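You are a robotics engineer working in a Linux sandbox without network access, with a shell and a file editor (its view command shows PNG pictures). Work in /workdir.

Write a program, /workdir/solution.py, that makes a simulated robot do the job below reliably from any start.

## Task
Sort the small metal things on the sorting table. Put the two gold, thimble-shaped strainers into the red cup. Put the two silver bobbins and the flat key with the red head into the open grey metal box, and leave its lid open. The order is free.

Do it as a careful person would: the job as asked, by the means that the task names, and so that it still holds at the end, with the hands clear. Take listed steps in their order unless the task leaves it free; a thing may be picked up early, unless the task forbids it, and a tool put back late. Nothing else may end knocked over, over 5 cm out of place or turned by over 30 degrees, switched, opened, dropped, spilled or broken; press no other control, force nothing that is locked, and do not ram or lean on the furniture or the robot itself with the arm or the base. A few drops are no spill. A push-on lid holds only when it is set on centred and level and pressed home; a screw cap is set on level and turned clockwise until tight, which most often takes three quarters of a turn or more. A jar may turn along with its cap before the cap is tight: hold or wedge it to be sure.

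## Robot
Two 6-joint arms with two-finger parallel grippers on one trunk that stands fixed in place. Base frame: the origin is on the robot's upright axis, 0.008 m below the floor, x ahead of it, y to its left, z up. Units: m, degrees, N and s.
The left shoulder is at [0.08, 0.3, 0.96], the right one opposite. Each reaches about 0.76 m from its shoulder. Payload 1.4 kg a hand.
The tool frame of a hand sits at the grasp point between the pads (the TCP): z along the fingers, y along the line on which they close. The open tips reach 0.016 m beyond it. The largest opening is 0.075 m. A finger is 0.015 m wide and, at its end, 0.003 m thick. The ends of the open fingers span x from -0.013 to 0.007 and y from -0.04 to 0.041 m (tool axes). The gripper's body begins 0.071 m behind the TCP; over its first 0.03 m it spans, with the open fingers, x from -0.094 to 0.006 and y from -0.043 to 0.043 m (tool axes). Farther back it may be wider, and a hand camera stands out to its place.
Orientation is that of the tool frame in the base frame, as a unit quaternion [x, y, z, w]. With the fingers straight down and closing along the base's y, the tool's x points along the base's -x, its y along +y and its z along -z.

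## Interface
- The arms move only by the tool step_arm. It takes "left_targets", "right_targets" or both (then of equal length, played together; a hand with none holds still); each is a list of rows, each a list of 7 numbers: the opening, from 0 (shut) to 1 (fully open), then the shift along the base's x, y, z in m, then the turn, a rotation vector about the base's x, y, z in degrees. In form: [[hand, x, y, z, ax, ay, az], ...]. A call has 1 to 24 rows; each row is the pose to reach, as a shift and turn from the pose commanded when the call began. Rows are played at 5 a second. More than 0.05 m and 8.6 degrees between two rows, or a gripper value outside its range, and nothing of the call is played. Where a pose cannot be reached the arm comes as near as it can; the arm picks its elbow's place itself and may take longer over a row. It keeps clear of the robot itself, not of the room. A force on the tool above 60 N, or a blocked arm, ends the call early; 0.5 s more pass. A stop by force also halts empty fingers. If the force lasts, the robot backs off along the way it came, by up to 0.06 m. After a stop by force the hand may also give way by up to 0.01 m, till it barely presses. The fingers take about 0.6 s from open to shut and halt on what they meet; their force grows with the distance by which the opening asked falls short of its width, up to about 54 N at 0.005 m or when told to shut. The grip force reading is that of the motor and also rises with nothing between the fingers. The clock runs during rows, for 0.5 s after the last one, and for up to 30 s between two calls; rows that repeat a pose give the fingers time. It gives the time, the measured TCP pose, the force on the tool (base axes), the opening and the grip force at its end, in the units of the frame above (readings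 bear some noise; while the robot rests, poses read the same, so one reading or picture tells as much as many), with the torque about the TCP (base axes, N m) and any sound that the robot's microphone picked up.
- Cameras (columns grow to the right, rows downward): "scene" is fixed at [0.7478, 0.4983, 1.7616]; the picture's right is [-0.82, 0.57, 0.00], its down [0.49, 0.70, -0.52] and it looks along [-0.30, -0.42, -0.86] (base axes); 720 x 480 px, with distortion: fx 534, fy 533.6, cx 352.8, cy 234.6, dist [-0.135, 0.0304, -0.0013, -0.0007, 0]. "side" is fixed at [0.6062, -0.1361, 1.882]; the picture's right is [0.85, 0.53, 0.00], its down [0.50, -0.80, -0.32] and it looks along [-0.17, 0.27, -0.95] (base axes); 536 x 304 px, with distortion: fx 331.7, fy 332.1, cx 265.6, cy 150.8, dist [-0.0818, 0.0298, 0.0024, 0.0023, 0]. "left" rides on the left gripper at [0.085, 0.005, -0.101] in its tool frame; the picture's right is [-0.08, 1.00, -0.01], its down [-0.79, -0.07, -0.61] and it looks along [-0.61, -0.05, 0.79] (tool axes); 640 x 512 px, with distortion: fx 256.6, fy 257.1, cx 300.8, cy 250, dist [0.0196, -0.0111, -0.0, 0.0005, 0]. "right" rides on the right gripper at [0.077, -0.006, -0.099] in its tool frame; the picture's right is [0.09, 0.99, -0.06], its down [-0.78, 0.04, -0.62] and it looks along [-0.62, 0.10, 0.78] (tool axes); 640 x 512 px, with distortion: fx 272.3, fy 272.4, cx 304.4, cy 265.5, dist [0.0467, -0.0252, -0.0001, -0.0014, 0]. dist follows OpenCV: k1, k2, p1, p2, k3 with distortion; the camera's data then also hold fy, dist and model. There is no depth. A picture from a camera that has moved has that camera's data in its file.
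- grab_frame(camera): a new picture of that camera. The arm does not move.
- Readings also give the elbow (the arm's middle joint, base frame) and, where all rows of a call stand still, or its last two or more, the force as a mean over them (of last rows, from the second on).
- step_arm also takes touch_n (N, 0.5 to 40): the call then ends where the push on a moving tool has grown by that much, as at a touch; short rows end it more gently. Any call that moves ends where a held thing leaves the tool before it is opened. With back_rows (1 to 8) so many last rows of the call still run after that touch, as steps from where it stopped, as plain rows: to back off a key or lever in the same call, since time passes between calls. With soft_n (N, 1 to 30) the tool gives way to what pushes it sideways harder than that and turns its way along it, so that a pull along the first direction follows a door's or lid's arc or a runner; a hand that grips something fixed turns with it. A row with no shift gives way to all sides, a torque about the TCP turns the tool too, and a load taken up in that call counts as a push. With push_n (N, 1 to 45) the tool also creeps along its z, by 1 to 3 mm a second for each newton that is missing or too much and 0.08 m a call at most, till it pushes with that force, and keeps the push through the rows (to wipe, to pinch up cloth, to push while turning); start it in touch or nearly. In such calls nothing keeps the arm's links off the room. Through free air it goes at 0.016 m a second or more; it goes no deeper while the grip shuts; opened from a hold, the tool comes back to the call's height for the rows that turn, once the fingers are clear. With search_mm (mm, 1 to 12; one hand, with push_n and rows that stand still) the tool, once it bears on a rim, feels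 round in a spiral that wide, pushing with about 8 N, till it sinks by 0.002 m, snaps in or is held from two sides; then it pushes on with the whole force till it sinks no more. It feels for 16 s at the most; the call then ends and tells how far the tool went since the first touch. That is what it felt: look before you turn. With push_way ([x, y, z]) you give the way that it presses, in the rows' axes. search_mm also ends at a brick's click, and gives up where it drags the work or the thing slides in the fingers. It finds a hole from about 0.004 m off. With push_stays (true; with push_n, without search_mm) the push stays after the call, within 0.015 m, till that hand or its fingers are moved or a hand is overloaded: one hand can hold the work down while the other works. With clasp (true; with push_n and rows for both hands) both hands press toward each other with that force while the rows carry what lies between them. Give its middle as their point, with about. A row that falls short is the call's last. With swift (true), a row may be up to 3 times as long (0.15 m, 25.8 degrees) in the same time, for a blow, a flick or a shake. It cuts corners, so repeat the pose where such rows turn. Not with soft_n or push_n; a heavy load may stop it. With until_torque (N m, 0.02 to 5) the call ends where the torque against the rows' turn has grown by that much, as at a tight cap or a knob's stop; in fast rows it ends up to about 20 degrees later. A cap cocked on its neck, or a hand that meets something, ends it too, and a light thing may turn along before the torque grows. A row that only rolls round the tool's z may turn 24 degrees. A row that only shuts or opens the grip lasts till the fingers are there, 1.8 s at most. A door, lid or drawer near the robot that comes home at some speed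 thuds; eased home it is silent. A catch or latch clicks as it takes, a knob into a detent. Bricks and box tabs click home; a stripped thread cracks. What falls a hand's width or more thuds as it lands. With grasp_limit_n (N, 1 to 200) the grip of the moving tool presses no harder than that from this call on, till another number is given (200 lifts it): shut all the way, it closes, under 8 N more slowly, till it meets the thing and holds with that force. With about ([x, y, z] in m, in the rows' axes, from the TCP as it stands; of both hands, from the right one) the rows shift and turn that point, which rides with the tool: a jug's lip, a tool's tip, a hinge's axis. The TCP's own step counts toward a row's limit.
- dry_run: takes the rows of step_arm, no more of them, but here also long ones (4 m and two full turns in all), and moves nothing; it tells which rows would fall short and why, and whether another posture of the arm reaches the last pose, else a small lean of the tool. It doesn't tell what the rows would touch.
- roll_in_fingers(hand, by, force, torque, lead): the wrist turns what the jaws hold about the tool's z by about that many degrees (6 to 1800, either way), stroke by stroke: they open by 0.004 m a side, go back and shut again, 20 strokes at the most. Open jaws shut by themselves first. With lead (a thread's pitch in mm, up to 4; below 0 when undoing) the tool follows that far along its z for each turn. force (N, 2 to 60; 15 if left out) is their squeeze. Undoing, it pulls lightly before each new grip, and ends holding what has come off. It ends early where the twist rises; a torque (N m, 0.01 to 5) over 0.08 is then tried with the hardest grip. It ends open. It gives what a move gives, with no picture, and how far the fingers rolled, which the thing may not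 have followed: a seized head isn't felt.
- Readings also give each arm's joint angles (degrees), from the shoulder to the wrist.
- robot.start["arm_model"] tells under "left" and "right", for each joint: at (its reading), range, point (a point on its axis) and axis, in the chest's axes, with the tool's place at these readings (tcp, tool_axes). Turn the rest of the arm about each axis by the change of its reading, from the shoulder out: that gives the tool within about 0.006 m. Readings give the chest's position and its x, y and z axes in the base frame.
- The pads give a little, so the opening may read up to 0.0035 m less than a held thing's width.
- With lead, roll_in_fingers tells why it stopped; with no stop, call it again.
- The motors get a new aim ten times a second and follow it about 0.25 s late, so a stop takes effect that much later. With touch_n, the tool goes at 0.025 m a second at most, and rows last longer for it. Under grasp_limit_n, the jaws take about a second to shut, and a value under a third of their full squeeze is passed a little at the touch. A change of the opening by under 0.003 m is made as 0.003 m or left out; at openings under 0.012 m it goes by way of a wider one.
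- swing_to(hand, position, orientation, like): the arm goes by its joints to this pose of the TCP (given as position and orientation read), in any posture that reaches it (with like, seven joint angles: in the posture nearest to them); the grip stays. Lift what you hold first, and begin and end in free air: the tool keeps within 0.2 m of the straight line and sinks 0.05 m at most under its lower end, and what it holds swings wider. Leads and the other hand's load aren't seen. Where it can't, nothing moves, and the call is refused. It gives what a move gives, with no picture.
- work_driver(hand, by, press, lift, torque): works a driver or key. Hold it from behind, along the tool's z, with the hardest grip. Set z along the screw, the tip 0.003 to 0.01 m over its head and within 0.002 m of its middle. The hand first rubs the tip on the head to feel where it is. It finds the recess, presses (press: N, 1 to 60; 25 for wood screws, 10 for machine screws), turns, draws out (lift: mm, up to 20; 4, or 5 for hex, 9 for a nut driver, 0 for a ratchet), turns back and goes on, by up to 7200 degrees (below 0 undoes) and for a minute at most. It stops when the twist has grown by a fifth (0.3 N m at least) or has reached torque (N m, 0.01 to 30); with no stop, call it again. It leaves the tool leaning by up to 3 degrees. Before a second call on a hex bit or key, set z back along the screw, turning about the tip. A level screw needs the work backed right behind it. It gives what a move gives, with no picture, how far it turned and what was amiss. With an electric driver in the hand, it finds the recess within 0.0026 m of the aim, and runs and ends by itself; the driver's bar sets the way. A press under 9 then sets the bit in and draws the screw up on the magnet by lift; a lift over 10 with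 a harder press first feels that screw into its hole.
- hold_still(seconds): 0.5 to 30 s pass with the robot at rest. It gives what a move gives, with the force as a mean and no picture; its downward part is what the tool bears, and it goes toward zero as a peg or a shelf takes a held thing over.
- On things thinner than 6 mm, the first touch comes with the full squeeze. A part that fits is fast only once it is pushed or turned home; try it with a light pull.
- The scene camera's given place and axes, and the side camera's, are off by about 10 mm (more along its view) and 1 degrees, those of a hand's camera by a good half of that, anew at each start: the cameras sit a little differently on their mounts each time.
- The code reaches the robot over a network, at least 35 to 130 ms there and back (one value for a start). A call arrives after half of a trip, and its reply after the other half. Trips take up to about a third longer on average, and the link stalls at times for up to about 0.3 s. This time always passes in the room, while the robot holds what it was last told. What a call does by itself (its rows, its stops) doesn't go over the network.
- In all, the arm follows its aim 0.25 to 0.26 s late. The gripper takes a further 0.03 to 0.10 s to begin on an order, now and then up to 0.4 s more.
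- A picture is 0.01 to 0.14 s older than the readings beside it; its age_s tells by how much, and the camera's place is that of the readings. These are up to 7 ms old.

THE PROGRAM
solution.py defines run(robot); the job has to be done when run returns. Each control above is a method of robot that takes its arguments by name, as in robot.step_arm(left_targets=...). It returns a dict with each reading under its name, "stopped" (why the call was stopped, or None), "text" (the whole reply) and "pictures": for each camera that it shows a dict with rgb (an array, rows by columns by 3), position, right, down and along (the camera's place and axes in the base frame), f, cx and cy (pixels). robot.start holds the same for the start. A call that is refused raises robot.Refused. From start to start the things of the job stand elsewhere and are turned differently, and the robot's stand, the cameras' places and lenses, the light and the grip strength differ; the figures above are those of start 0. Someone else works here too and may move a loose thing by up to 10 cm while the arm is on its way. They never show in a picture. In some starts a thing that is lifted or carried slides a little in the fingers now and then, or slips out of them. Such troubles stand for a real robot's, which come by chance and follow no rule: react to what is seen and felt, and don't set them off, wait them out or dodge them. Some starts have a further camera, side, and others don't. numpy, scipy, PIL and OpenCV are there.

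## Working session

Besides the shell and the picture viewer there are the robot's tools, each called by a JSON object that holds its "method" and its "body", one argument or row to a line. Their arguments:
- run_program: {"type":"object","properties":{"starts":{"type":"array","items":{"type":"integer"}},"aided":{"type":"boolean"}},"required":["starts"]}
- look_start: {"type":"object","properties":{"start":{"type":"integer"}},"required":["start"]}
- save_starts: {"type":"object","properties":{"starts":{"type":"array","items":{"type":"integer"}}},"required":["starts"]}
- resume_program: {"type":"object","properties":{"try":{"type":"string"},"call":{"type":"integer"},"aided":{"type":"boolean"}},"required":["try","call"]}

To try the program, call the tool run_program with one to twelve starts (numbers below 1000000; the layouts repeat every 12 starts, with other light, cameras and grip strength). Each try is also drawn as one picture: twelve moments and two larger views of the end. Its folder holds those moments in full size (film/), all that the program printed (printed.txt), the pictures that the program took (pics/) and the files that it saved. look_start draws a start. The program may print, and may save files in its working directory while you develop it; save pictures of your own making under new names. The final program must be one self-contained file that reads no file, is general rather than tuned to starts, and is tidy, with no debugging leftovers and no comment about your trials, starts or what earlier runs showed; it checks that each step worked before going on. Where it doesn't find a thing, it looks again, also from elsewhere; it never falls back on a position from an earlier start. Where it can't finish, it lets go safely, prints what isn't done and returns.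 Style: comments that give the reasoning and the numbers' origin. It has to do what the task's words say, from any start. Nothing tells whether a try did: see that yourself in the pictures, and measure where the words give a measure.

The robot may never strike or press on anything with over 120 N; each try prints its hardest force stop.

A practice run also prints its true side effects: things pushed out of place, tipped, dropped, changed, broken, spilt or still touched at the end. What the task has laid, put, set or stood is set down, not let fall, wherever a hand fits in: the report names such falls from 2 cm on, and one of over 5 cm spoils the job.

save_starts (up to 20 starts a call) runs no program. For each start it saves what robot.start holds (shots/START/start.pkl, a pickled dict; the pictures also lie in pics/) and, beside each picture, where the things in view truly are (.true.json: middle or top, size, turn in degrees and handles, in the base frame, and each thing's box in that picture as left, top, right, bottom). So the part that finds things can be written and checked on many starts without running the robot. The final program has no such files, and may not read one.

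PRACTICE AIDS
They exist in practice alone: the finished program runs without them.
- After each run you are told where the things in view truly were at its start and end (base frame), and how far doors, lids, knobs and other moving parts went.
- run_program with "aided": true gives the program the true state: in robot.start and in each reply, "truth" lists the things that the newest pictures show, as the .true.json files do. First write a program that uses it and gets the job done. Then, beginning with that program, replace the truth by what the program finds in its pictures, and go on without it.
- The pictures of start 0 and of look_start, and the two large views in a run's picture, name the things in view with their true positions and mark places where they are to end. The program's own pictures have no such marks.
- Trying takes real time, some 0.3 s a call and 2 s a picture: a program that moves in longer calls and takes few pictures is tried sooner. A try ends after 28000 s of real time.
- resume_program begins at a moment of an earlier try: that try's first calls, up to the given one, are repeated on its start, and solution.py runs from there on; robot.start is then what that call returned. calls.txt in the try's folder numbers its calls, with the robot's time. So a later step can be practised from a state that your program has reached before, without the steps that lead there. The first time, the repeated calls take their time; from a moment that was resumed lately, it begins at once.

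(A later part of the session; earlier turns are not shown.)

{"method": "run_program", "body": {
  "starts": [24,25,26,27,28,29,30,31,32,33,34,35],
  "aided": true
}}

```text
start 24: the program ran to its end; ended at 97 s after 77 calls; force stops 0; side effects: none; picture: runs/005_start24/film.png
truly, at the start (base frame, m): inlet strainer middle [0.537, -0.001, 0.892], turned -53.0 degrees; coin cup middle [0.675, 0.017, 0.893], turned 60.0 degrees; inlet strainer middle [0.489, -0.16, 0.888], turned -150.0 degrees; bobbin middle [0.511, 0.119, 0.878], turned -85.0 degrees; cash box middle [0.561, 0.344, 0.894], turned -88.0 degrees; bobbin middle [0.449, 0.374, 0.874], turned 17.0 degrees; coin drawer key middle [0.423, 0.219, 0.871], turned -168.0 degrees; amenity tray middle [0.522, 0.06, 0.875], turned -81.0 degrees; cash box lid middle [0.69, 0.349, 1.001], turned to 105.0 degrees (shut 0.0, open 105.0); table napkin middle [0.465, 0.712, 0.886], its own corners [[0.482, 0.802, 0.868], [0.547, 0.669, 0.905], [0.467, 0.58, 0.87], [0.42, 0.737, 0.868]], 35% lying open; ticket printer print key middle [0.746, 0.341, 0.916], slid to -0.0 (shut 0.0, open 0.003)
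truly, at the end (base frame, m): inlet strainer middle [0.537, -0.001, 0.892], turned -53.0 degrees; coin cup middle [0.671, -0.034, 0.893], turned 60.0 degrees; inlet strainer middle [0.489, -0.16, 0.888], turned -150.0 degrees; bobbin middle [0.511, 0.119, 0.878], turned -85.0 degrees; cash box middle [0.561, 0.344, 0.894], turned -88.0 degrees; bobbin middle [0.449, 0.374, 0.874], turned 17.0 degrees; coin drawer key middle [0.423, 0.219, 0.871], turned -168.0 degrees; table napkin middle [0.465, 0.712, 0.886], its own corners [[0.482, 0.802, 0.868], [0.547, 0.669, 0.905], [0.467, 0.58, 0.87], [0.42, 0.737, 0.868]], 35% lying open; cash box lid middle [0.69, 0.349, 1.001], turned to 105.0 degrees (shut 0.0, open 105.0)
truly, parts that move: cash box lid turns from 0 (shut) to 105 (open) degrees: 105 at the start, 105 to 105 on the way, 105 at the end; ticket printer print key slides from 0 (shut) to 3 (open) mm: -0 at the start, -0 to -0 on the way, -0 at the end; ticket printer lid turns from 0 (shut) to 100 (open) degrees: -0 at the start, -0 to -0 on the way, -0 at the end; laundry scale tare button slides from 0 (shut) to 2 (open) mm: -0 at the start, -0 to -0 on the way, -0 at the end

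start 25: the program ran to its end; ended at 96 s after 77 calls; force stops 0; side effects: none; picture: runs/005_start25/film.png
truly, at the start (base frame, m): inlet strainer middle [0.441, -0.082, 0.88], turned -14.0 degrees; coin cup middle [0.628, -0.021, 0.881], turned 83.0 degrees; inlet strainer middle [0.576, -0.198, 0.876], turned 70.0 degrees; bobbin middle [0.479, 0.022, 0.866], turned 168.0 degrees; cash box middle [0.576, 0.232, 0.88], turned -95.0 degrees; bobbin middle [0.44, 0.375, 0.862], turned -34.0 degrees; coin drawer key middle [0.424, 0.153, 0.859], turned 26.0 degrees; amenity tray middle [0.481, -0.046, 0.863], turned -108.0 degrees; cash box lid middle [0.697, 0.221, 0.981], turned to 105.0 degrees (shut 0.0, open 105.0); table napkin middle [0.521, 0.615, 0.874], its own corners [[0.549, 0.702, 0.856], [0.596, 0.562, 0.893], [0.505, 0.485, 0.858], [0.479, 0.646, 0.856]], 35% lying open; ticket printer print key middle [0.751, 0.211, 0.904], slid to -0.0 (shut 0.0, open 0.003); laundry scale tare button middle [0.761, -0.131, 0.92], slid to -0.0 (shut 0.0, open 0.002); ticket printer middle [0.798, 0.207, 0.911], turned -95.0 degrees; wool scarf middle [0.693, 0.633, 0.893], its own corners [[0.703, 0.439, 0.882], [0.805, 0.376, 0.879], [0.635, 0.793, 0.895], [0.577, 0.874, 0.857]], 20% lying open
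truly, at the end (base frame, m): inlet strainer middle [0.441, -0.082, 0.88], turned -14.0 degrees; coin cup middle [0.628, -0.021, 0.881], turned 83.0 degrees; inlet strainer middle [0.576, -0.198, 0.876], turned 70.0 degrees; bobbin middle [0.479, 0.022, 0.866], turned 168.0 degrees; cash box middle [0.576, 0.232, 0.88], turned -95.0 degrees; bobbin middle [0.44, 0.375, 0.862], turned -34.0 degrees; coin drawer key middle [0.424, 0.153, 0.859], turned 26.0 degrees; table napkin middle [0.521, 0.615, 0.874], its own corners [[0.549, 0.702, 0.856], [0.596, 0.562, 0.893], [0.505, 0.485, 0.858], [0.479, 0.646, 0.856]], 35% lying open; amenity tray middle [0.481, -0.046, 0.863], turned -108.0 degrees
truly, parts that move: cash box lid turns from 0 (shut) to 105 (open) degrees: 105 at the start, 105 to 105 on the way, 105 at the end; ticket printer print key slides from 0 (shut) to 3 (open) mm: -0 at the start, -0 to -0 on the way, -0 at the end; laundry scale tare button slides from 0 (shut) to 2 (open) mm: -0 at the start, -0 to -0 on the way, -0 at the end; ticket printer lid turns from 0 (shut) to 100 (open) degrees: -0 at the start, -0 to -0 on the way, -0 at the end

start 26: the program ran to its end; ended at 95 s after 77 calls; force stops 0; side effects: none; picture: runs/005_start26/film.png
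truly, at the start (base frame, m): inlet strainer middle [0.486, -0.031, 0.89], turned 70.0 degrees; coin cup middle [0.656, -0.001, 0.891], turned -126.0 degrees; inlet strainer middle [0.496, -0.15, 0.886], turned -145.0 degrees; bobbin middle [0.482, 0.033, 0.876], turned 29.0 degrees; cash box middle [0.568, 0.253, 0.892], turned -90.0 degrees; bobbin middle [0.441, 0.261, 0.872], turned 70.0 degrees; coin drawer key middle [0.442, 0.171, 0.869], turned -118.0 degrees; amenity tray middle [0.493, -0.01, 0.873], turned -85.0 degrees; cash box lid middle [0.698, 0.254, 1.0], turned to 105.0 degrees (shut 0.0, open 105.0); table napkin middle [0.485, 0.624, 0.884], its own corners [[0.505, 0.713, 0.866], [0.565, 0.578, 0.903], [0.482, 0.492, 0.868], [0.441, 0.651, 0.866]], 35% lying open; ticket printer print key middle [0.753, 0.244, 0.914], slid to -0.0 (shut 0.0, open 0.003); ticket printer middle [0.8, 0.244, 0.921], turned -90.0 degrees; laundry scale tare button middle [0.795, -0.137, 0.93], slid to -0.0 (shut 0.0, open 0.002); wool scarf middle [0.655, 0.658, 0.903], its own corners [[0.683, 0.466, 0.892], [0.791, 0.413, 0.89], [0.582, 0.811, 0.905], [0.517, 0.887, 0.867]], 20% lying open
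truly, at the end (base frame, m): inlet strainer middle [0.486, -0.031, 0.89], turned 70.0 degrees; coin cup middle [0.656, -0.001, 0.891], turned -126.0 degrees; inlet strainer middle [0.496, -0.15, 0.886], turned -145.0 degrees; bobbin middle [0.482, 0.033, 0.876], turned 29.0 degrees; cash box middle [0.568, 0.253, 0.892], turned -90.0 degrees; bobbin middle [0.441, 0.261, 0.872], turned 70.0 degrees; coin drawer key middle [0.442, 0.171, 0.869], turned -118.0 degrees; table napkin middle [0.485, 0.624, 0.884], its own corners [[0.505, 0.713, 0.866], [0.565, 0.578, 0.903], [0.482, 0.492, 0.868], [0.441, 0.651, 0.866]], 35% lying open; cash box lid middle [0.698, 0.254, 1.0], turned to 105.0 degrees (shut 0.0, open 105.0)
truly, parts that move: cash box lid turns from 0 (shut) to 105 (open) degrees: 105 at the start, 105 to 105 on the way, 105 at the end; ticket printer print key slides from 0 (shut) to 3 (open) mm: -0 at the start, -0 to -0 on the way, -0 at the end; laundry scale tare button slides from 0 (shut) to 2 (open) mm: -0 at the start, -0 to -0 on the way, -0 at the end; ticket printer lid turns from 0 (shut) to 100 (open) degrees: -0 at the start, -0 to -0 on the way, -0 at the end

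start 27: the program ran to its end; ended at 101 s after 77 calls; force stops 0; side effects: none; picture: runs/005_start27/film.png
truly, at the start (base frame, m): inlet strainer middle [0.494, -0.063, 0.888], turned -114.0 degrees; coin cup middle [0.681, -0.1, 0.889], turned 79.0 degrees; inlet strainer middle [0.509, -0.249, 0.884], turned -50.0 degrees; bobbin middle [0.508, 0.016, 0.874], turned 59.0 degrees; cash box middle [0.61, 0.217, 0.892], turned -94.0 degrees; bobbin middle [0.494, 0.33, 0.87], turned -139.0 degrees; coin drawer key middle [0.469, 0.234, 0.867], turned 91.0 degrees; amenity tray middle [0.52, -0.033, 0.871], turned -105.0 degrees; table napkin middle [0.556, 0.593, 0.882], its own corners [[0.583, 0.681, 0.864], [0.632, 0.541, 0.901], [0.543, 0.462, 0.866], [0.514, 0.623, 0.864]], 35% lying open; cash box lid middle [0.749, 0.207, 1.008], turned to 105.0 degrees (shut 0.0, open 105.0); ticket printer print key middle [0.794, 0.194, 0.912], slid to -0.0 (shut 0.0, open 0.003); laundry scale tare button middle [0.814, -0.213, 0.928], slid to -0.0 (shut 0.0, open 0.002)
truly, at the end (base frame, m): inlet strainer middle [0.494, -0.063, 0.888], turned -114.0 degrees; coin cup middle [0.681, -0.1, 0.889], turned 79.0 degrees; inlet strainer middle [0.509, -0.249, 0.884], turned -50.0 degrees; bobbin middle [0.514, -0.014, 0.874], turned 59.0 degrees; cash box middle [0.61, 0.217, 0.892], turned -94.0 degrees; bobbin middle [0.494, 0.33, 0.87], turned -139.0 degrees; coin drawer key middle [0.469, 0.234, 0.867], turned 91.0 degrees; table napkin middle [0.556, 0.593, 0.882], its own corners [[0.583, 0.681, 0.864], [0.632, 0.541, 0.901], [0.543, 0.462, 0.866], [0.514, 0.623, 0.864]], 35% lying open
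truly, parts that move: cash box lid turns from 0 (shut) to 105 (open) degrees: 105 at the start, 105 to 105 on the way, 105 at the end; ticket printer print key slides from 0 (shut) to 3 (open) mm: -0 at the start, -0 to -0 on the way, -0 at the end; laundry scale tare button slides from 0 (shut) to 2 (open) mm: -0 at the start, -0 to -0 on the way, -0 at the end; ticket printer lid turns from 0 (shut) to 100 (open) degrees: -0 at the start, -0 to -0 on the way, -0 at the end

start 28: the program ran to its end; ended at 96 s after 77 calls; force stops 0; side effects: none; picture: runs/005_start28/film.png
truly, at the start (base frame, m): inlet strainer middle [0.541, -0.106, 0.877], turned -156.0 degrees; coin cup middle [0.683, -0.158, 0.878], turned -63.0 degrees; inlet strainer middle [0.453, -0.268, 0.873], turned -9.0 degrees; bobbin middle [0.53, 0.012, 0.863], turned -57.0 degrees; cash box middle [0.605, 0.207, 0.881], turned -93.0 degrees; bobbin middle [0.458, 0.27, 0.859], turned -84.0 degrees; coin drawer key middle [0.474, 0.218, 0.856], turned 14.0 degrees; amenity tray middle [0.536, -0.053, 0.86], turned -80.0 degrees; table napkin middle [0.546, 0.582, 0.871], its own corners [[0.572, 0.67, 0.854], [0.623, 0.531, 0.89], [0.535, 0.451, 0.855], [0.504, 0.611, 0.854]], 35% lying open; cash box lid middle [0.744, 0.198, 0.996], turned to 105.0 degrees (shut 0.0, open 105.0); ticket printer print key middle [0.789, 0.186, 0.901], slid to -0.0 (shut 0.0, open 0.003); wool scarf middle [0.718, 0.606, 0.89], its own corners [[0.734, 0.412, 0.879], [0.838, 0.352, 0.877], [0.655, 0.763, 0.893], [0.595, 0.843, 0.854]], 20% lying open; laundry scale tare button middle [0.831, -0.231, 0.917], slid to -0.0 (shut 0.0, open 0.002)
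truly, at the end (base frame, m): inlet strainer middle [0.524, -0.033, 0.877], turned -159.0 degrees; coin cup middle [0.683, -0.158, 0.878], turned -63.0 degrees; inlet strainer middle [0.453, -0.268, 0.873], turned -9.0 degrees; bobbin middle [0.53, 0.012, 0.863], turned -57.0 degrees; cash box middle [0.605, 0.207, 0.881], turned -93.0 degrees; bobbin middle [0.458, 0.27, 0.859], turned -84.0 degrees; coin drawer key middle [0.474, 0.218, 0.856], turned 14.0 degrees; table napkin middle [0.546, 0.582, 0.871], its own corners [[0.572, 0.67, 0.854], [0.623, 0.531, 0.89], [0.535, 0.451, 0.855], [0.504, 0.611, 0.854]], 35% lying open
truly, parts that move: cash box lid turns from 0 (shut) to 105 (open) degrees: 105 at the start, 105 to 105 on the way, 105 at the end; ticket printer print key slides from 0 (shut) to 3 (open) mm: -0 at the start, -0 to -0 on the way, -0 at the end; laundry scale tare button slides from 0 (shut) to 2 (open) mm: -0 at the start, -0 to -0 on the way, -0 at the end; ticket printer lid turns from 0 (shut) to 100 (open) degrees: -0 at the start, -0 to -0 on the way, -0 at the end

start 29: the program ran to its end; ended at 95 s after 77 calls; force stops 0; side effects: none; picture: runs/005_start29/film.png
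truly, at the start (base frame, m): inlet strainer middle [0.509, -0.062, 0.892], turned -82.0 degrees; coin cup middle [0.641, -0.098, 0.893], turned -80.0 degrees; inlet strainer middle [0.485, -0.304, 0.888], turned -18.0 degrees; bobbin middle [0.511, -0.003, 0.879], turned 177.0 degrees; cash box middle [0.566, 0.2, 0.893], turned -86.0 degrees; bobbin middle [0.398, 0.259, 0.875], turned -135.0 degrees; coin drawer key middle [0.428, 0.09, 0.871], turned -115.0 degrees; amenity tray middle [0.516, -0.063, 0.875], turned -94.0 degrees; table napkin middle [0.444, 0.564, 0.886], its own corners [[0.457, 0.655, 0.869], [0.527, 0.524, 0.905], [0.45, 0.433, 0.87], [0.398, 0.588, 0.869]], 35% lying open; cash box lid middle [0.686, 0.209, 0.992], turned to 105.0 degrees (shut 0.0, open 105.0); laundry scale tare button middle [0.796, -0.188, 0.932], slid to -0.0 (shut 0.0, open 0.002); wool scarf middle [0.611, 0.611, 0.905], its own corners [[0.653, 0.421, 0.894], [0.764, 0.376, 0.892], [0.526, 0.758, 0.908], [0.456, 0.829, 0.87]], 20% lying open; ticket printer print key middle [0.738, 0.205, 0.916], slid to -0.0 (shut 0.0, open 0.003)
truly, at the end (base frame, m): inlet strainer middle [0.509, -0.062, 0.892], turned -82.0 degrees; coin cup middle [0.641, -0.098, 0.893], turned -80.0 degrees; inlet strainer middle [0.485, -0.304, 0.888], turned -18.0 degrees; bobbin middle [0.511, -0.003, 0.879], turned 177.0 degrees; cash box middle [0.566, 0.2, 0.893], turned -86.0 degrees; bobbin middle [0.398, 0.259, 0.875], turned -135.0 degrees; coin drawer key middle [0.428, 0.09, 0.871], turned -115.0 degrees; table napkin middle [0.444, 0.564, 0.886], its own corners [[0.457, 0.655, 0.869], [0.527, 0.524, 0.905], [0.45, 0.433, 0.87], [0.398, 0.588, 0.869]], 35% lying open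; wool scarf middle [0.611, 0.611, 0.905], its own corners [[0.653, 0.421, 0.894], [0.764, 0.376, 0.892], [0.526, 0.758, 0.908], [0.456, 0.829, 0.87]], 20% lying open; amenity tray middle [0.516, -0.063, 0.875], turned -94.0 degrees; cash box lid middle [0.686, 0.209, 0.992], turned to 105.0 degrees (shut 0.0, open 105.0)
truly, parts that move: cash box lid turns from 0 (shut) to 105 (open) degrees: 105 at the start, 105 to 105 on the way, 105 at the end; laundry scale tare button slides from 0 (shut) to 2 (open) mm: -0 at the start, -0 to -0 on the way, -0 at the end; ticket printer print key slides from 0 (shut) to 3 (open) mm: -0 at the start, -0 to -0 on the way, -0 at the end; ticket printer lid turns from 0 (shut) to 100 (open) degrees: -0 at the start, -0 to -0 on the way, -0 at the end

start 30: the program ran to its end; ended at 99 s after 77 calls; force stops 0; side effects: none; picture: runs/005_start30/film.png
truly, at the start (base frame, m): inlet strainer middle [0.487, -0.031, 0.883], turned -88.0 degrees; coin cup middle [0.716, -0.117, 0.884], turned 22.0 degrees; inlet strainer middle [0.453, -0.243, 0.879], turned 42.0 degrees; bobbin middle [0.526, 0.003, 0.869], turned -127.0 degrees; cash box middle [0.605, 0.246, 0.885], turned -95.0 degrees; bobbin middle [0.457, 0.228, 0.865], turned 113.0 degrees; coin drawer key middle [0.468, 0.135, 0.862], turned 54.0 degrees; amenity tray middle [0.508, -0.035, 0.866], turned -102.0 degrees; cash box lid middle [0.733, 0.234, 0.992], turned to 105.0 degrees (shut 0.0, open 105.0); table napkin middle [0.559, 0.624, 0.877], its own corners [[0.588, 0.71, 0.859], [0.634, 0.57, 0.896], [0.544, 0.493, 0.861], [0.518, 0.654, 0.859]], 35% lying open; ticket printer print key middle [0.788, 0.219, 0.907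], slid to -0.0 (shut 0.0, open 0.003); laundry scale tare button middle [0.818, -0.183, 0.923], slid to -0.0 (shut 0.0, open 0.002)
truly, at the end (base frame, m): inlet strainer middle [0.501, -0.099, 0.883], turned -88.0 degrees; coin cup middle [0.716, -0.117, 0.884], turned 22.0 degrees; inlet strainer middle [0.453, -0.243, 0.879], turned 42.0 degrees; bobbin middle [0.526, 0.003, 0.869], turned -127.0 degrees; cash box middle [0.605, 0.246, 0.885], turned -95.0 degrees; bobbin middle [0.457, 0.228, 0.865], turned 113.0 degrees; coin drawer key middle [0.468, 0.135, 0.862], turned 54.0 degrees; table napkin middle [0.559, 0.624, 0.877], its own corners [[0.588, 0.71, 0.859], [0.634, 0.57, 0.896], [0.544, 0.493, 0.861], [0.518, 0.654, 0.859]], 35% lying open
truly, parts that move: cash box lid turns from 0 (shut) to 105 (open) degrees: 105 at the start, 105 to 105 on the way, 105 at the end; ticket printer print key slides from 0 (shut) to 3 (open) mm: -0 at the start, -0 to -0 on the way, -0 at the end; laundry scale tare button slides from 0 (shut) to 2 (open) mm: -0 at the start, -0 to -0 on the way, -0 at the end; ticket printer lid turns from 0 (shut) to 100 (open) degrees: -0 at the start, -0 to -0 on the way, -0 at the end

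start 31: the program ran to its end; ended at 97 s after 77 calls; force stops 0; side effects: none; picture: runs/005_start31/film.png
truly, at the start (base frame, m): inlet strainer middle [0.519, 0.06, 0.893], turned -145.0 degrees; coin cup middle [0.677, 0.113, 0.894], turned 109.0 degrees; inlet strainer middle [0.522, -0.134, 0.889], turned -106.0 degrees; bobbin middle [0.493, 0.146, 0.879], turned 14.0 degrees; cash box middle [0.543, 0.353, 0.896], turned -88.0 degrees; bobbin middle [0.396, 0.483, 0.875], turned 118.0 degrees; coin drawer key middle [0.406, 0.241, 0.872], turned 152.0 degrees; amenity tray middle [0.501, 0.088, 0.876], turned -98.0 degrees; cash box lid middle [0.675, 0.358, 1.005], turned to 105.0 degrees (shut 0.0, open 105.0); table napkin middle [0.446, 0.721, 0.887], its own corners [[0.463, 0.81, 0.869], [0.528, 0.677, 0.906], [0.448, 0.589, 0.871], [0.401, 0.745, 0.869]], 35% lying open
truly, at the end (base frame, m): inlet strainer middle [0.519, 0.06, 0.893], turned -145.0 degrees; coin cup middle [0.677, 0.113, 0.894], turned 109.0 degrees; inlet strainer middle [0.522, -0.134, 0.889], turned -106.0 degrees; bobbin middle [0.493, 0.146, 0.879], turned 14.0 degrees; cash box middle [0.543, 0.353, 0.896], turned -88.0 degrees; bobbin middle [0.396, 0.483, 0.875], turned 118.0 degrees; coin drawer key middle [0.406, 0.241, 0.872], turned 152.0 degrees; table napkin middle [0.446, 0.721, 0.887], its own corners [[0.463, 0.81, 0.869], [0.528, 0.677, 0.906], [0.448, 0.589, 0.871], [0.401, 0.745, 0.869]], 35% lying open; cash box lid middle [0.675, 0.358, 1.005], turned to 105.0 degrees (shut 0.0, open 105.0); amenity tray middle [0.501, 0.088, 0.876], turned -98.0 degrees
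truly, parts that move: cash box lid turns from 0 (shut) to 105 (open) degrees: 105 at the start, 105 to 105 on the way, 105 at the end; ticket printer lid turns from 0 (shut) to 100 (open) degrees: -0 at the start, -0 to -0 on the way, -0 at the end; laundry scale tare button slides from 0 (shut) to 2 (open) mm: -0 at the start, -0 to -0 on the way, -0 at the end; ticket printer print key slides from 0 (shut) to 3 (open) mm: -0 at the start, -0 to -0 on the way, -0 at the end

start 32: the program ran to its end; ended at 99 s after 77 calls; force stops 0; side effects: none; picture: runs/005_start32/film.png
truly, at the start (base frame, m): inlet strainer middle [0.493, -0.035, 0.885], turned -141.0 degrees; coin cup middle [0.683, 0.017, 0.886], turned -22.0 degrees; inlet strainer middle [0.425, -0.198, 0.881], turned -143.0 degrees; bobbin middle [0.456, 0.071, 0.871], turned 43.0 degrees; cash box middle [0.564, 0.278, 0.889], turned -91.0 degrees; bobbin middle [0.45, 0.403, 0.867], turned 101.0 degrees; coin drawer key middle [0.423, 0.231, 0.864], turned -120.0 degrees; amenity tray middle [0.48, 0.023, 0.868], turned -89.0 degrees; cash box lid middle [0.704, 0.277, 1.005], turned to 105.0 degrees (shut 0.0, open 105.0); table napkin middle [0.489, 0.66, 0.879], its own corners [[0.511, 0.749, 0.861], [0.568, 0.613, 0.898], [0.484, 0.529, 0.863], [0.446, 0.687, 0.861]], 35% lying open; ticket printer middle [0.799, 0.276, 0.916], turned -91.0 degrees; laundry scale tare button middle [0.785, -0.092, 0.925], slid to -0.0 (shut 0.0, open 0.002)
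truly, at the end (base frame, m): inlet strainer middle [0.489, 0.043, 0.885], turned -143.0 degrees; coin cup middle [0.683, 0.017, 0.886], turned -22.0 degrees; inlet strainer middle [0.425, -0.198, 0.881], turned -143.0 degrees; bobbin middle [0.456, 0.071, 0.871], turned 43.0 degrees; cash box middle [0.564, 0.278, 0.889], turned -91.0 degrees; bobbin middle [0.45, 0.403, 0.867], turned 101.0 degrees; coin drawer key middle [0.423, 0.231, 0.864], turned -120.0 degrees; table napkin middle [0.489, 0.66, 0.879], its own corners [[0.511, 0.749, 0.861], [0.568, 0.613, 0.898], [0.484, 0.529, 0.863], [0.446, 0.687, 0.861]], 35% lying open; cash box lid middle [0.704, 0.277, 1.005], turned to 105.0 degrees (shut 0.0, open 105.0)
truly, parts that move: cash box lid turns from 0 (shut) to 105 (open) degrees: 105 at the start, 105 to 105 on the way, 105 at the end; laundry scale tare button slides from 0 (shut) to 2 (open) mm: -0 at the start, -0 to -0 on the way, -0 at the end; ticket printer lid turns from 0 (shut) to 100 (open) degrees: -0 at the start, -0 to -0 on the way, -0 at the end; ticket printer print key slides from 0 (shut) to 3 (open) mm: -0 at the start, -0 to -0 on the way, -0 at the end

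start 33: the program ran to its end; ended at 96 s after 77 calls; force stops 0; side effects: none; picture: runs/005_start33/film.png
truly, at the start (base frame, m): inlet strainer middle [0.552, -0.074, 0.875], turned 48.0 degrees; coin cup middle [0.647, -0.168, 0.876], turned 158.0 degrees; inlet strainer middle [0.429, -0.205, 0.871], turned -108.0 degrees; bobbin middle [0.544, -0.02, 0.862], turned -121.0 degrees; cash box middle [0.62, 0.193, 0.877], turned -97.0 degrees; bobbin middle [0.503, 0.26, 0.858], turned 20.0 degrees; coin drawer key middle [0.457, 0.184, 0.854], turned 117.0 degrees; amenity tray middle [0.529, -0.042, 0.858], turned -107.0 degrees; table napkin middle [0.575, 0.582, 0.869], its own corners [[0.606, 0.668, 0.852], [0.649, 0.527, 0.888], [0.557, 0.452, 0.853], [0.535, 0.614, 0.852]], 35% lying open; laundry scale tare button middle [0.77, -0.223, 0.915], slid to -0.0 (shut 0.0, open 0.002); cash box lid middle [0.746, 0.179, 0.982], turned to 105.0 degrees (shut 0.0, open 105.0)
truly, at the end (base frame, m): inlet strainer middle [0.552, -0.074, 0.875], turned 48.0 degrees; coin cup middle [0.681, -0.119, 0.876], turned 158.0 degrees; inlet strainer middle [0.429, -0.205, 0.871], turned -108.0 degrees; bobbin middle [0.544, -0.02, 0.862], turned -121.0 degrees; cash box middle [0.62, 0.193, 0.877], turned -97.0 degrees; bobbin middle [0.503, 0.26, 0.858], turned 20.0 degrees; coin drawer key middle [0.457, 0.184, 0.854], turned 117.0 degrees; table napkin middle [0.575, 0.582, 0.869], its own corners [[0.606, 0.668, 0.852], [0.649, 0.527, 0.888], [0.557, 0.452, 0.853], [0.535, 0.614, 0.852]], 35% lying open
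truly, parts that move: laundry scale tare button slides from 0 (shut) to 2 (open) mm: -0 at the start, -0 to -0 on the way, -0 at the end; cash box lid turns from 0 (shut) to 105 (open) degrees: 105 at the start, 105 to 105 on the way, 105 at the end; ticket printer lid turns from 0 (shut) to 100 (open) degrees: -0 at the start, -0 to -0 on the way, -0 at the end

start 34: the program ran to its end; ended at 98 s after 77 calls; force stops 0; side effects: none; picture: runs/005_start34/film.png
truly, at the start (base frame, m): inlet strainer middle [0.545, -0.082, 0.893], turned 47.0 degrees; coin cup middle [0.705, -0.039, 0.894], turned 161.0 degrees; inlet strainer middle [0.602, -0.285, 0.889], turned -122.0 degrees; bobbin middle [0.54, 0.03, 0.879], turned -128.0 degrees; cash box middle [0.637, 0.203, 0.893], turned -96.0 degrees; bobbin middle [0.497, 0.24, 0.875], turned -158.0 degrees; coin drawer key middle [0.483, 0.13, 0.872], turned -109.0 degrees; table napkin middle [0.588, 0.587, 0.887], its own corners [[0.619, 0.674, 0.869], [0.663, 0.533, 0.906], [0.571, 0.457, 0.871], [0.548, 0.618, 0.869]], 35% lying open; amenity tray middle [0.537, -0.041, 0.876], turned -89.0 degrees; cash box lid middle [0.758, 0.19, 0.994], turned to 105.0 degrees (shut 0.0, open 105.0)
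truly, at the end (base frame, m): inlet strainer middle [0.545, -0.082, 0.893], turned 47.0 degrees; coin cup middle [0.705, -0.039, 0.894], turned 161.0 degrees; inlet strainer middle [0.602, -0.285, 0.889], turned -122.0 degrees; bobbin middle [0.54, 0.03, 0.879], turned -128.0 degrees; cash box middle [0.637, 0.203, 0.893], turned -96.0 degrees; bobbin middle [0.497, 0.24, 0.875], turned -158.0 degrees; coin drawer key middle [0.483, 0.13, 0.872], turned -109.0 degrees; table napkin middle [0.588, 0.587, 0.887], its own corners [[0.619, 0.674, 0.869], [0.663, 0.533, 0.906], [0.571, 0.457, 0.871], [0.548, 0.618, 0.869]], 35% lying open
truly, parts that move: cash box lid turns from 0 (shut) to 105 (open) degrees: 105 at the start, 105 to 105 on the way, 105 at the end; laundry scale tare button slides from 0 (shut) to 2 (open) mm: -0 at the start, -0 to -0 on the way, -0 at the end; ticket printer lid turns from 0 (shut) to 100 (open) degrees: -0 at the start, -0 to -0 on the way, -0 at the end

start 35: the program ran to its end; ended at 100 s after 77 calls; force stops 0; side effects: none; picture: runs/005_start35/film.png
truly, at the start (base frame, m): inlet strainer middle [0.596, -0.082, 0.886], turned 86.0 degrees; coin cup middle [0.749, -0.024, 0.888], turned 96.0 degrees; inlet strainer middle [0.704, -0.213, 0.882], turned 1.0 degrees; bobbin middle [0.594, -0.016, 0.873], turned 157.0 degrees; cash box middle [0.652, 0.21, 0.89], turned -93.0 degrees; bobbin middle [0.514, 0.231, 0.869], turned 68.0 degrees; coin drawer key middle [0.521, 0.167, 0.865], turned -56.0 degrees; amenity tray middle [0.584, -0.065, 0.869], turned -91.0 degrees; table napkin middle [0.589, 0.586, 0.881], its own corners [[0.614, 0.673, 0.863], [0.667, 0.535, 0.899],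 [0.579, 0.454, 0.864], [0.547, 0.614, 0.863]], 35% lying open; cash box lid middle [0.786, 0.204, 1.001], turned to 105.0 degrees (shut 0.0, open 105.0)
truly, at the end (base frame, m): inlet strainer middle [0.596, -0.082, 0.886], turned 86.0 degrees; coin cup middle [0.749, -0.024, 0.888], turned 96.0 degrees; inlet strainer middle [0.704, -0.213, 0.882], turned 1.0 degrees; bobbin middle [0.594, -0.016, 0.873], turned 157.0 degrees; cash box middle [0.652, 0.21, 0.89], turned -93.0 degrees; bobbin middle [0.514, 0.231, 0.869], turned 68.0 degrees; coin drawer key middle [0.521, 0.167, 0.865], turned -56.0 degrees; table napkin middle [0.589, 0.586, 0.881], its own corners [[0.614, 0.673, 0.863], [0.667, 0.535, 0.899], [0.579, 0.454, 0.864], [0.547, 0.614, 0.863]], 35% lying open
truly, parts that move: cash box lid turns from 0 (shut) to 105 (open) degrees: 105 at the start, 105 to 105 on the way, 105 at the end; ticket printer print key slides from 0 (shut) to 3 (open) mm: -0 at the start, -0 to -0 on the way, -0 at the end; laundry scale tare button slides from 0 (shut) to 2 (open) mm: -0 at the start, -0 to -0 on the way, -0 at the end; ticket printer lid turns from 0 (shut) to 100 (open) degrees: -0 at the start, -0 to -0 on the way, -0 at the end
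```

```bash
cd /workdir && ls . src w runs && cat src/a_base.py && cat w/rec.py && cat solution.py | sed -n '150,400p'
```

```text
.:
pics
runs
shots
solution.py
src
start0
w

runs:
002_start0
003_start0
003_start10
003_start3
004_start0
005_start24
005_start25
005_start26
005_start27
005_start28
005_start29
005_start30
005_start31
005_start32
005_start33
005_start34
005_start35

src:
a_base.py

w:
D_003_start0_left.pkl
D_003_start0_right.pkl
D_003_start10_left.pkl
D_003_start10_right.pkl
D_003_start3_left.pkl
D_003_start3_right.pkl
ba0.py
ba1.py
ba2.py
ba3.py
crop.py
dq.pkl
fing.py
fing2.py
fing3.py
fit0.py
geo.py
kin.py
m.png
mont.py
mv.py
plot.py
rec.py
sc0.png
sc1.png
sc2.png
"""Sorts two strainers into the red cup, and two bobbins and a key into the open box.

The arms read their pose some degrees wrong and the hand cameras sit some millimetres off their
data, which is too much for things of 25 mm. So the hands first look round the table, and these
errors are solved for from the pictures. Things are then found by colour and contrast, and placed
by fitting their outlines. Each one is measured again from close by just before it is gripped, its
vessel likewise, and grips and paths are chosen against a model of what stands on the table.

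Lengths are in metres and angles in degrees, but for joint vectors, which are in radians.
"""
from dataclasses import dataclass, replace
from functools import cached_property

import cv2
import numpy as np
from scipy import ndimage, sparse
from scipy.sparse.csgraph import connected_components
from scipy.spatial.transform import Rotation

UP = np.array([0.0, 0.0, 1.0])


class Setback(Exception):
    """A step did not work; the hands have to get clear and look again."""


def turn(axis, angle):
    """Rotation matrices about x, y or z (axis 0, 1 or 2) for an array of angles in radians."""
    angle = np.asarray(angle, float)
    i, j = (axis + 1) % 3, (axis + 2) % 3
    matrix = np.zeros(angle.shape + (3, 3))
    matrix[..., axis, axis] = 1
    matrix[..., i, i] = matrix[..., j, j] = np.cos(angle)
    matrix[..., j, i] = np.sin(angle)
    matrix[..., i, j] = -np.sin(angle)
    return matrix


def yawed(degrees):
    return turn(2, np.radians(degrees))


def grid(*axes):
    """All combinations of the given values, one to a row."""
    return np.stack(np.meshgrid(*axes, indexing="ij"), -1).reshape(-1, len(axes)).astype(float)


def steps(reach, step):
    count = round(reach / step)
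    return np.arange(-count, count + 1) * step


def length(vectors):
    return np.linalg.norm(vectors, axis=-1)


# ------------------------------------------------------------------------------------- the arms

SIDE = {"left": 1.0, "right": -1.0}
# Link measures, taken from the joints' points in robot.start["arm_model"].
SHOULDER_OUT, UPPER_ARM, FOREARM, WRIST = 0.02, 0.264, 0.2523, 0.074
STRAIGHT_ELBOW = np.radians(13.76)
WRIST_TO_TCP = np.array([0.044, 0.0, 0.1663])
# The joints' ranges less 4 degrees for settling; the elbow keeps a bend, as it is hard to steer
# when straight, and the arm stays in front of the robot.
JOINT_LOW = np.radians([-80, -30, 28, -84, -70, -112])
JOINT_HIGH = np.radians([80, 114, 160, 84, 70, 112])


def arm_root(side):
    return np.array([0.06, 0.3 * SIDE[side], 0.96])


def tool_axes(heading, tilt, lean=0.0):
    """Fingers down and swung forward by tilt toward heading; lean slants their closing line."""
    down = np.diag([-1.0, 1.0, -1.0])
    return yawed(heading) @ turn(0, np.radians(lean)) @ turn(1, -np.radians(tilt)) @ down


def forward(side, joints):
    """Place and axes of the tool for joint vectors."""
    swing, shoulder, elbow, wrist, sway, roll = np.moveaxis(joints, -1, 0)
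    plane = turn(2, swing)
    pitch = shoulder + elbow + wrist
    place = arm_root(side) + SHOULDER_OUT * plane[..., 0]
    for angle, link in ((shoulder, UPPER_ARM), (shoulder + elbow - STRAIGHT_ELBOW, FOREARM),
                        (pitch, WRIST)):
        place = place + link * (plane @ turn(1, angle))[..., 2]
    axes = plane @ turn(1, pitch) @ turn(0, -sway) @ turn(2, roll)
    return place + axes @ WRIST_TO_TCP, axes


def inverse(side, place, axes):
    """Joint vectors, elbow up, for tool poses; beyond reach the elbow comes out straight."""
    wrist = place - axes @ WRIST_TO_TCP - arm_root(side)
    swing = np.arctan2(wrist[..., 1], wrist[..., 0])
    local = turn(2, -swing) @ axes
    sway = np.arcsin(np.clip(local[..., 1, 2], -1, 1))
    roll = np.arctan2(local[..., 1, 0], local[..., 1, 1])
    pitch = np.arctan2(local[..., 0, 2], local[..., 2, 2]) % (2 * np.pi)
    out = length(wrist[..., :2]) - SHOULDER_OUT - WRIST * np.sin(pitch)
    up = wrist[..., 2] - WRIST * np.cos(pitch)
    cosine = (out ** 2 + up ** 2 - UPPER_ARM ** 2 - FOREARM ** 2) / (2 * UPPER_ARM * FOREARM)
    bend = np.arccos(np.clip(cosine, -1, 1))
    shoulder = np.arctan2(out, up) - np.arctan2(FOREARM * np.sin(bend),
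                                                UPPER_ARM + FOREARM * np.cos(bend))
    elbow = bend + STRAIGHT_ELBOW
    return np.stack([swing, shoulder, elbow, pitch - shoulder - elbow, sway, roll], -1)




# ---- development wrapper
import pickle, time, traceback
class _Rec:
    def __init__(s, robot):
        s.robot=robot; s.start=robot.start; s.Refused=robot.Refused; s.f=open('log.pkl','wb'); s.n=0; s.put('start',{},robot.start)
    def put(s,name,kw,r):
        r=dict(r); r['pictures']={k:dict(v,rgb=cv2.imencode('.png',v['rgb'],[cv2.IMWRITE_PNG_COMPRESSION,1])[1]) for k,v in r.get('pictures',{}).items()}
        pickle.dump((name,kw,r),s.f); s.f.flush()
    def __getattr__(s,name):
        def call(**kw):
            r=getattr(s.robot,name)(**kw); s.n+=1; s.put(name,kw,r)
            odd=[l for l in r['text'].split('\n') if l.split(':')[0] not in s.start and 'mean force' not in l and 'allow a turn' not in l and l!='taken']
            if odd: dbg('  !!',name,odd)
            return r
        return call
_out=None; _rec=None
def dbg(*a):
    global _out
    if _out is None: _out=open('out.txt','w')
    with np.printoptions(precision=4,suppress=True,linewidth=200): print(f'[{_rec.n if _rec else 0}]',*a,file=_out,flush=True)
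_run=run
def run(robot):
    global _rec
    _rec=_Rec(robot); t=time.process_time()
    try: _run(_rec)
    finally: dbg('cpu',round(time.process_time()-t))
class _Rec:
    def __init__(s, robot):
        s.robot=robot; s.start=robot.start; s.Refused=robot.Refused; s.f=open('log.pkl','wb'); s.n=0; s.put('start',{},robot.start)
    def put(s,name,kw,r):
        r=dict(r); r['pictures']={k:dict(v,rgb=cv2.imencode('.png',v['rgb'],[cv2.IMWRITE_PNG_COMPRESSION,1])[1]) for k,v in r.get('pictures',{}).items()}
        pickle.dump((name,kw,r),s.f); s.f.flush()
    def __getattr__(s,name):
        def call(**kw):
            r=getattr(s.robot,name)(**kw); s.n+=1; s.put(name,kw,r)
            odd=[l for l in r['text'].split('\n') if l.split(':')[0] not in s.start and 'mean force' not in l and 'allow a turn' not in l and l!='taken']
            if odd: dbg('  !!',name,odd)
            return r
        return call
_out=None; _rec=None
def dbg(*a):
    global _out
    if _out is None: _out=open('out.txt','w')
    with np.printoptions(precision=4,suppress=True,linewidth=200): print(f'[{_rec.n if _rec else 0}]',*a,file=_out,flush=True)
_run=run
def run(robot):
    global _rec
    _rec=_Rec(robot); t=time.process_time()
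    try: _run(_rec)
    finally: dbg('cpu',round(time.process_time()-t))
```

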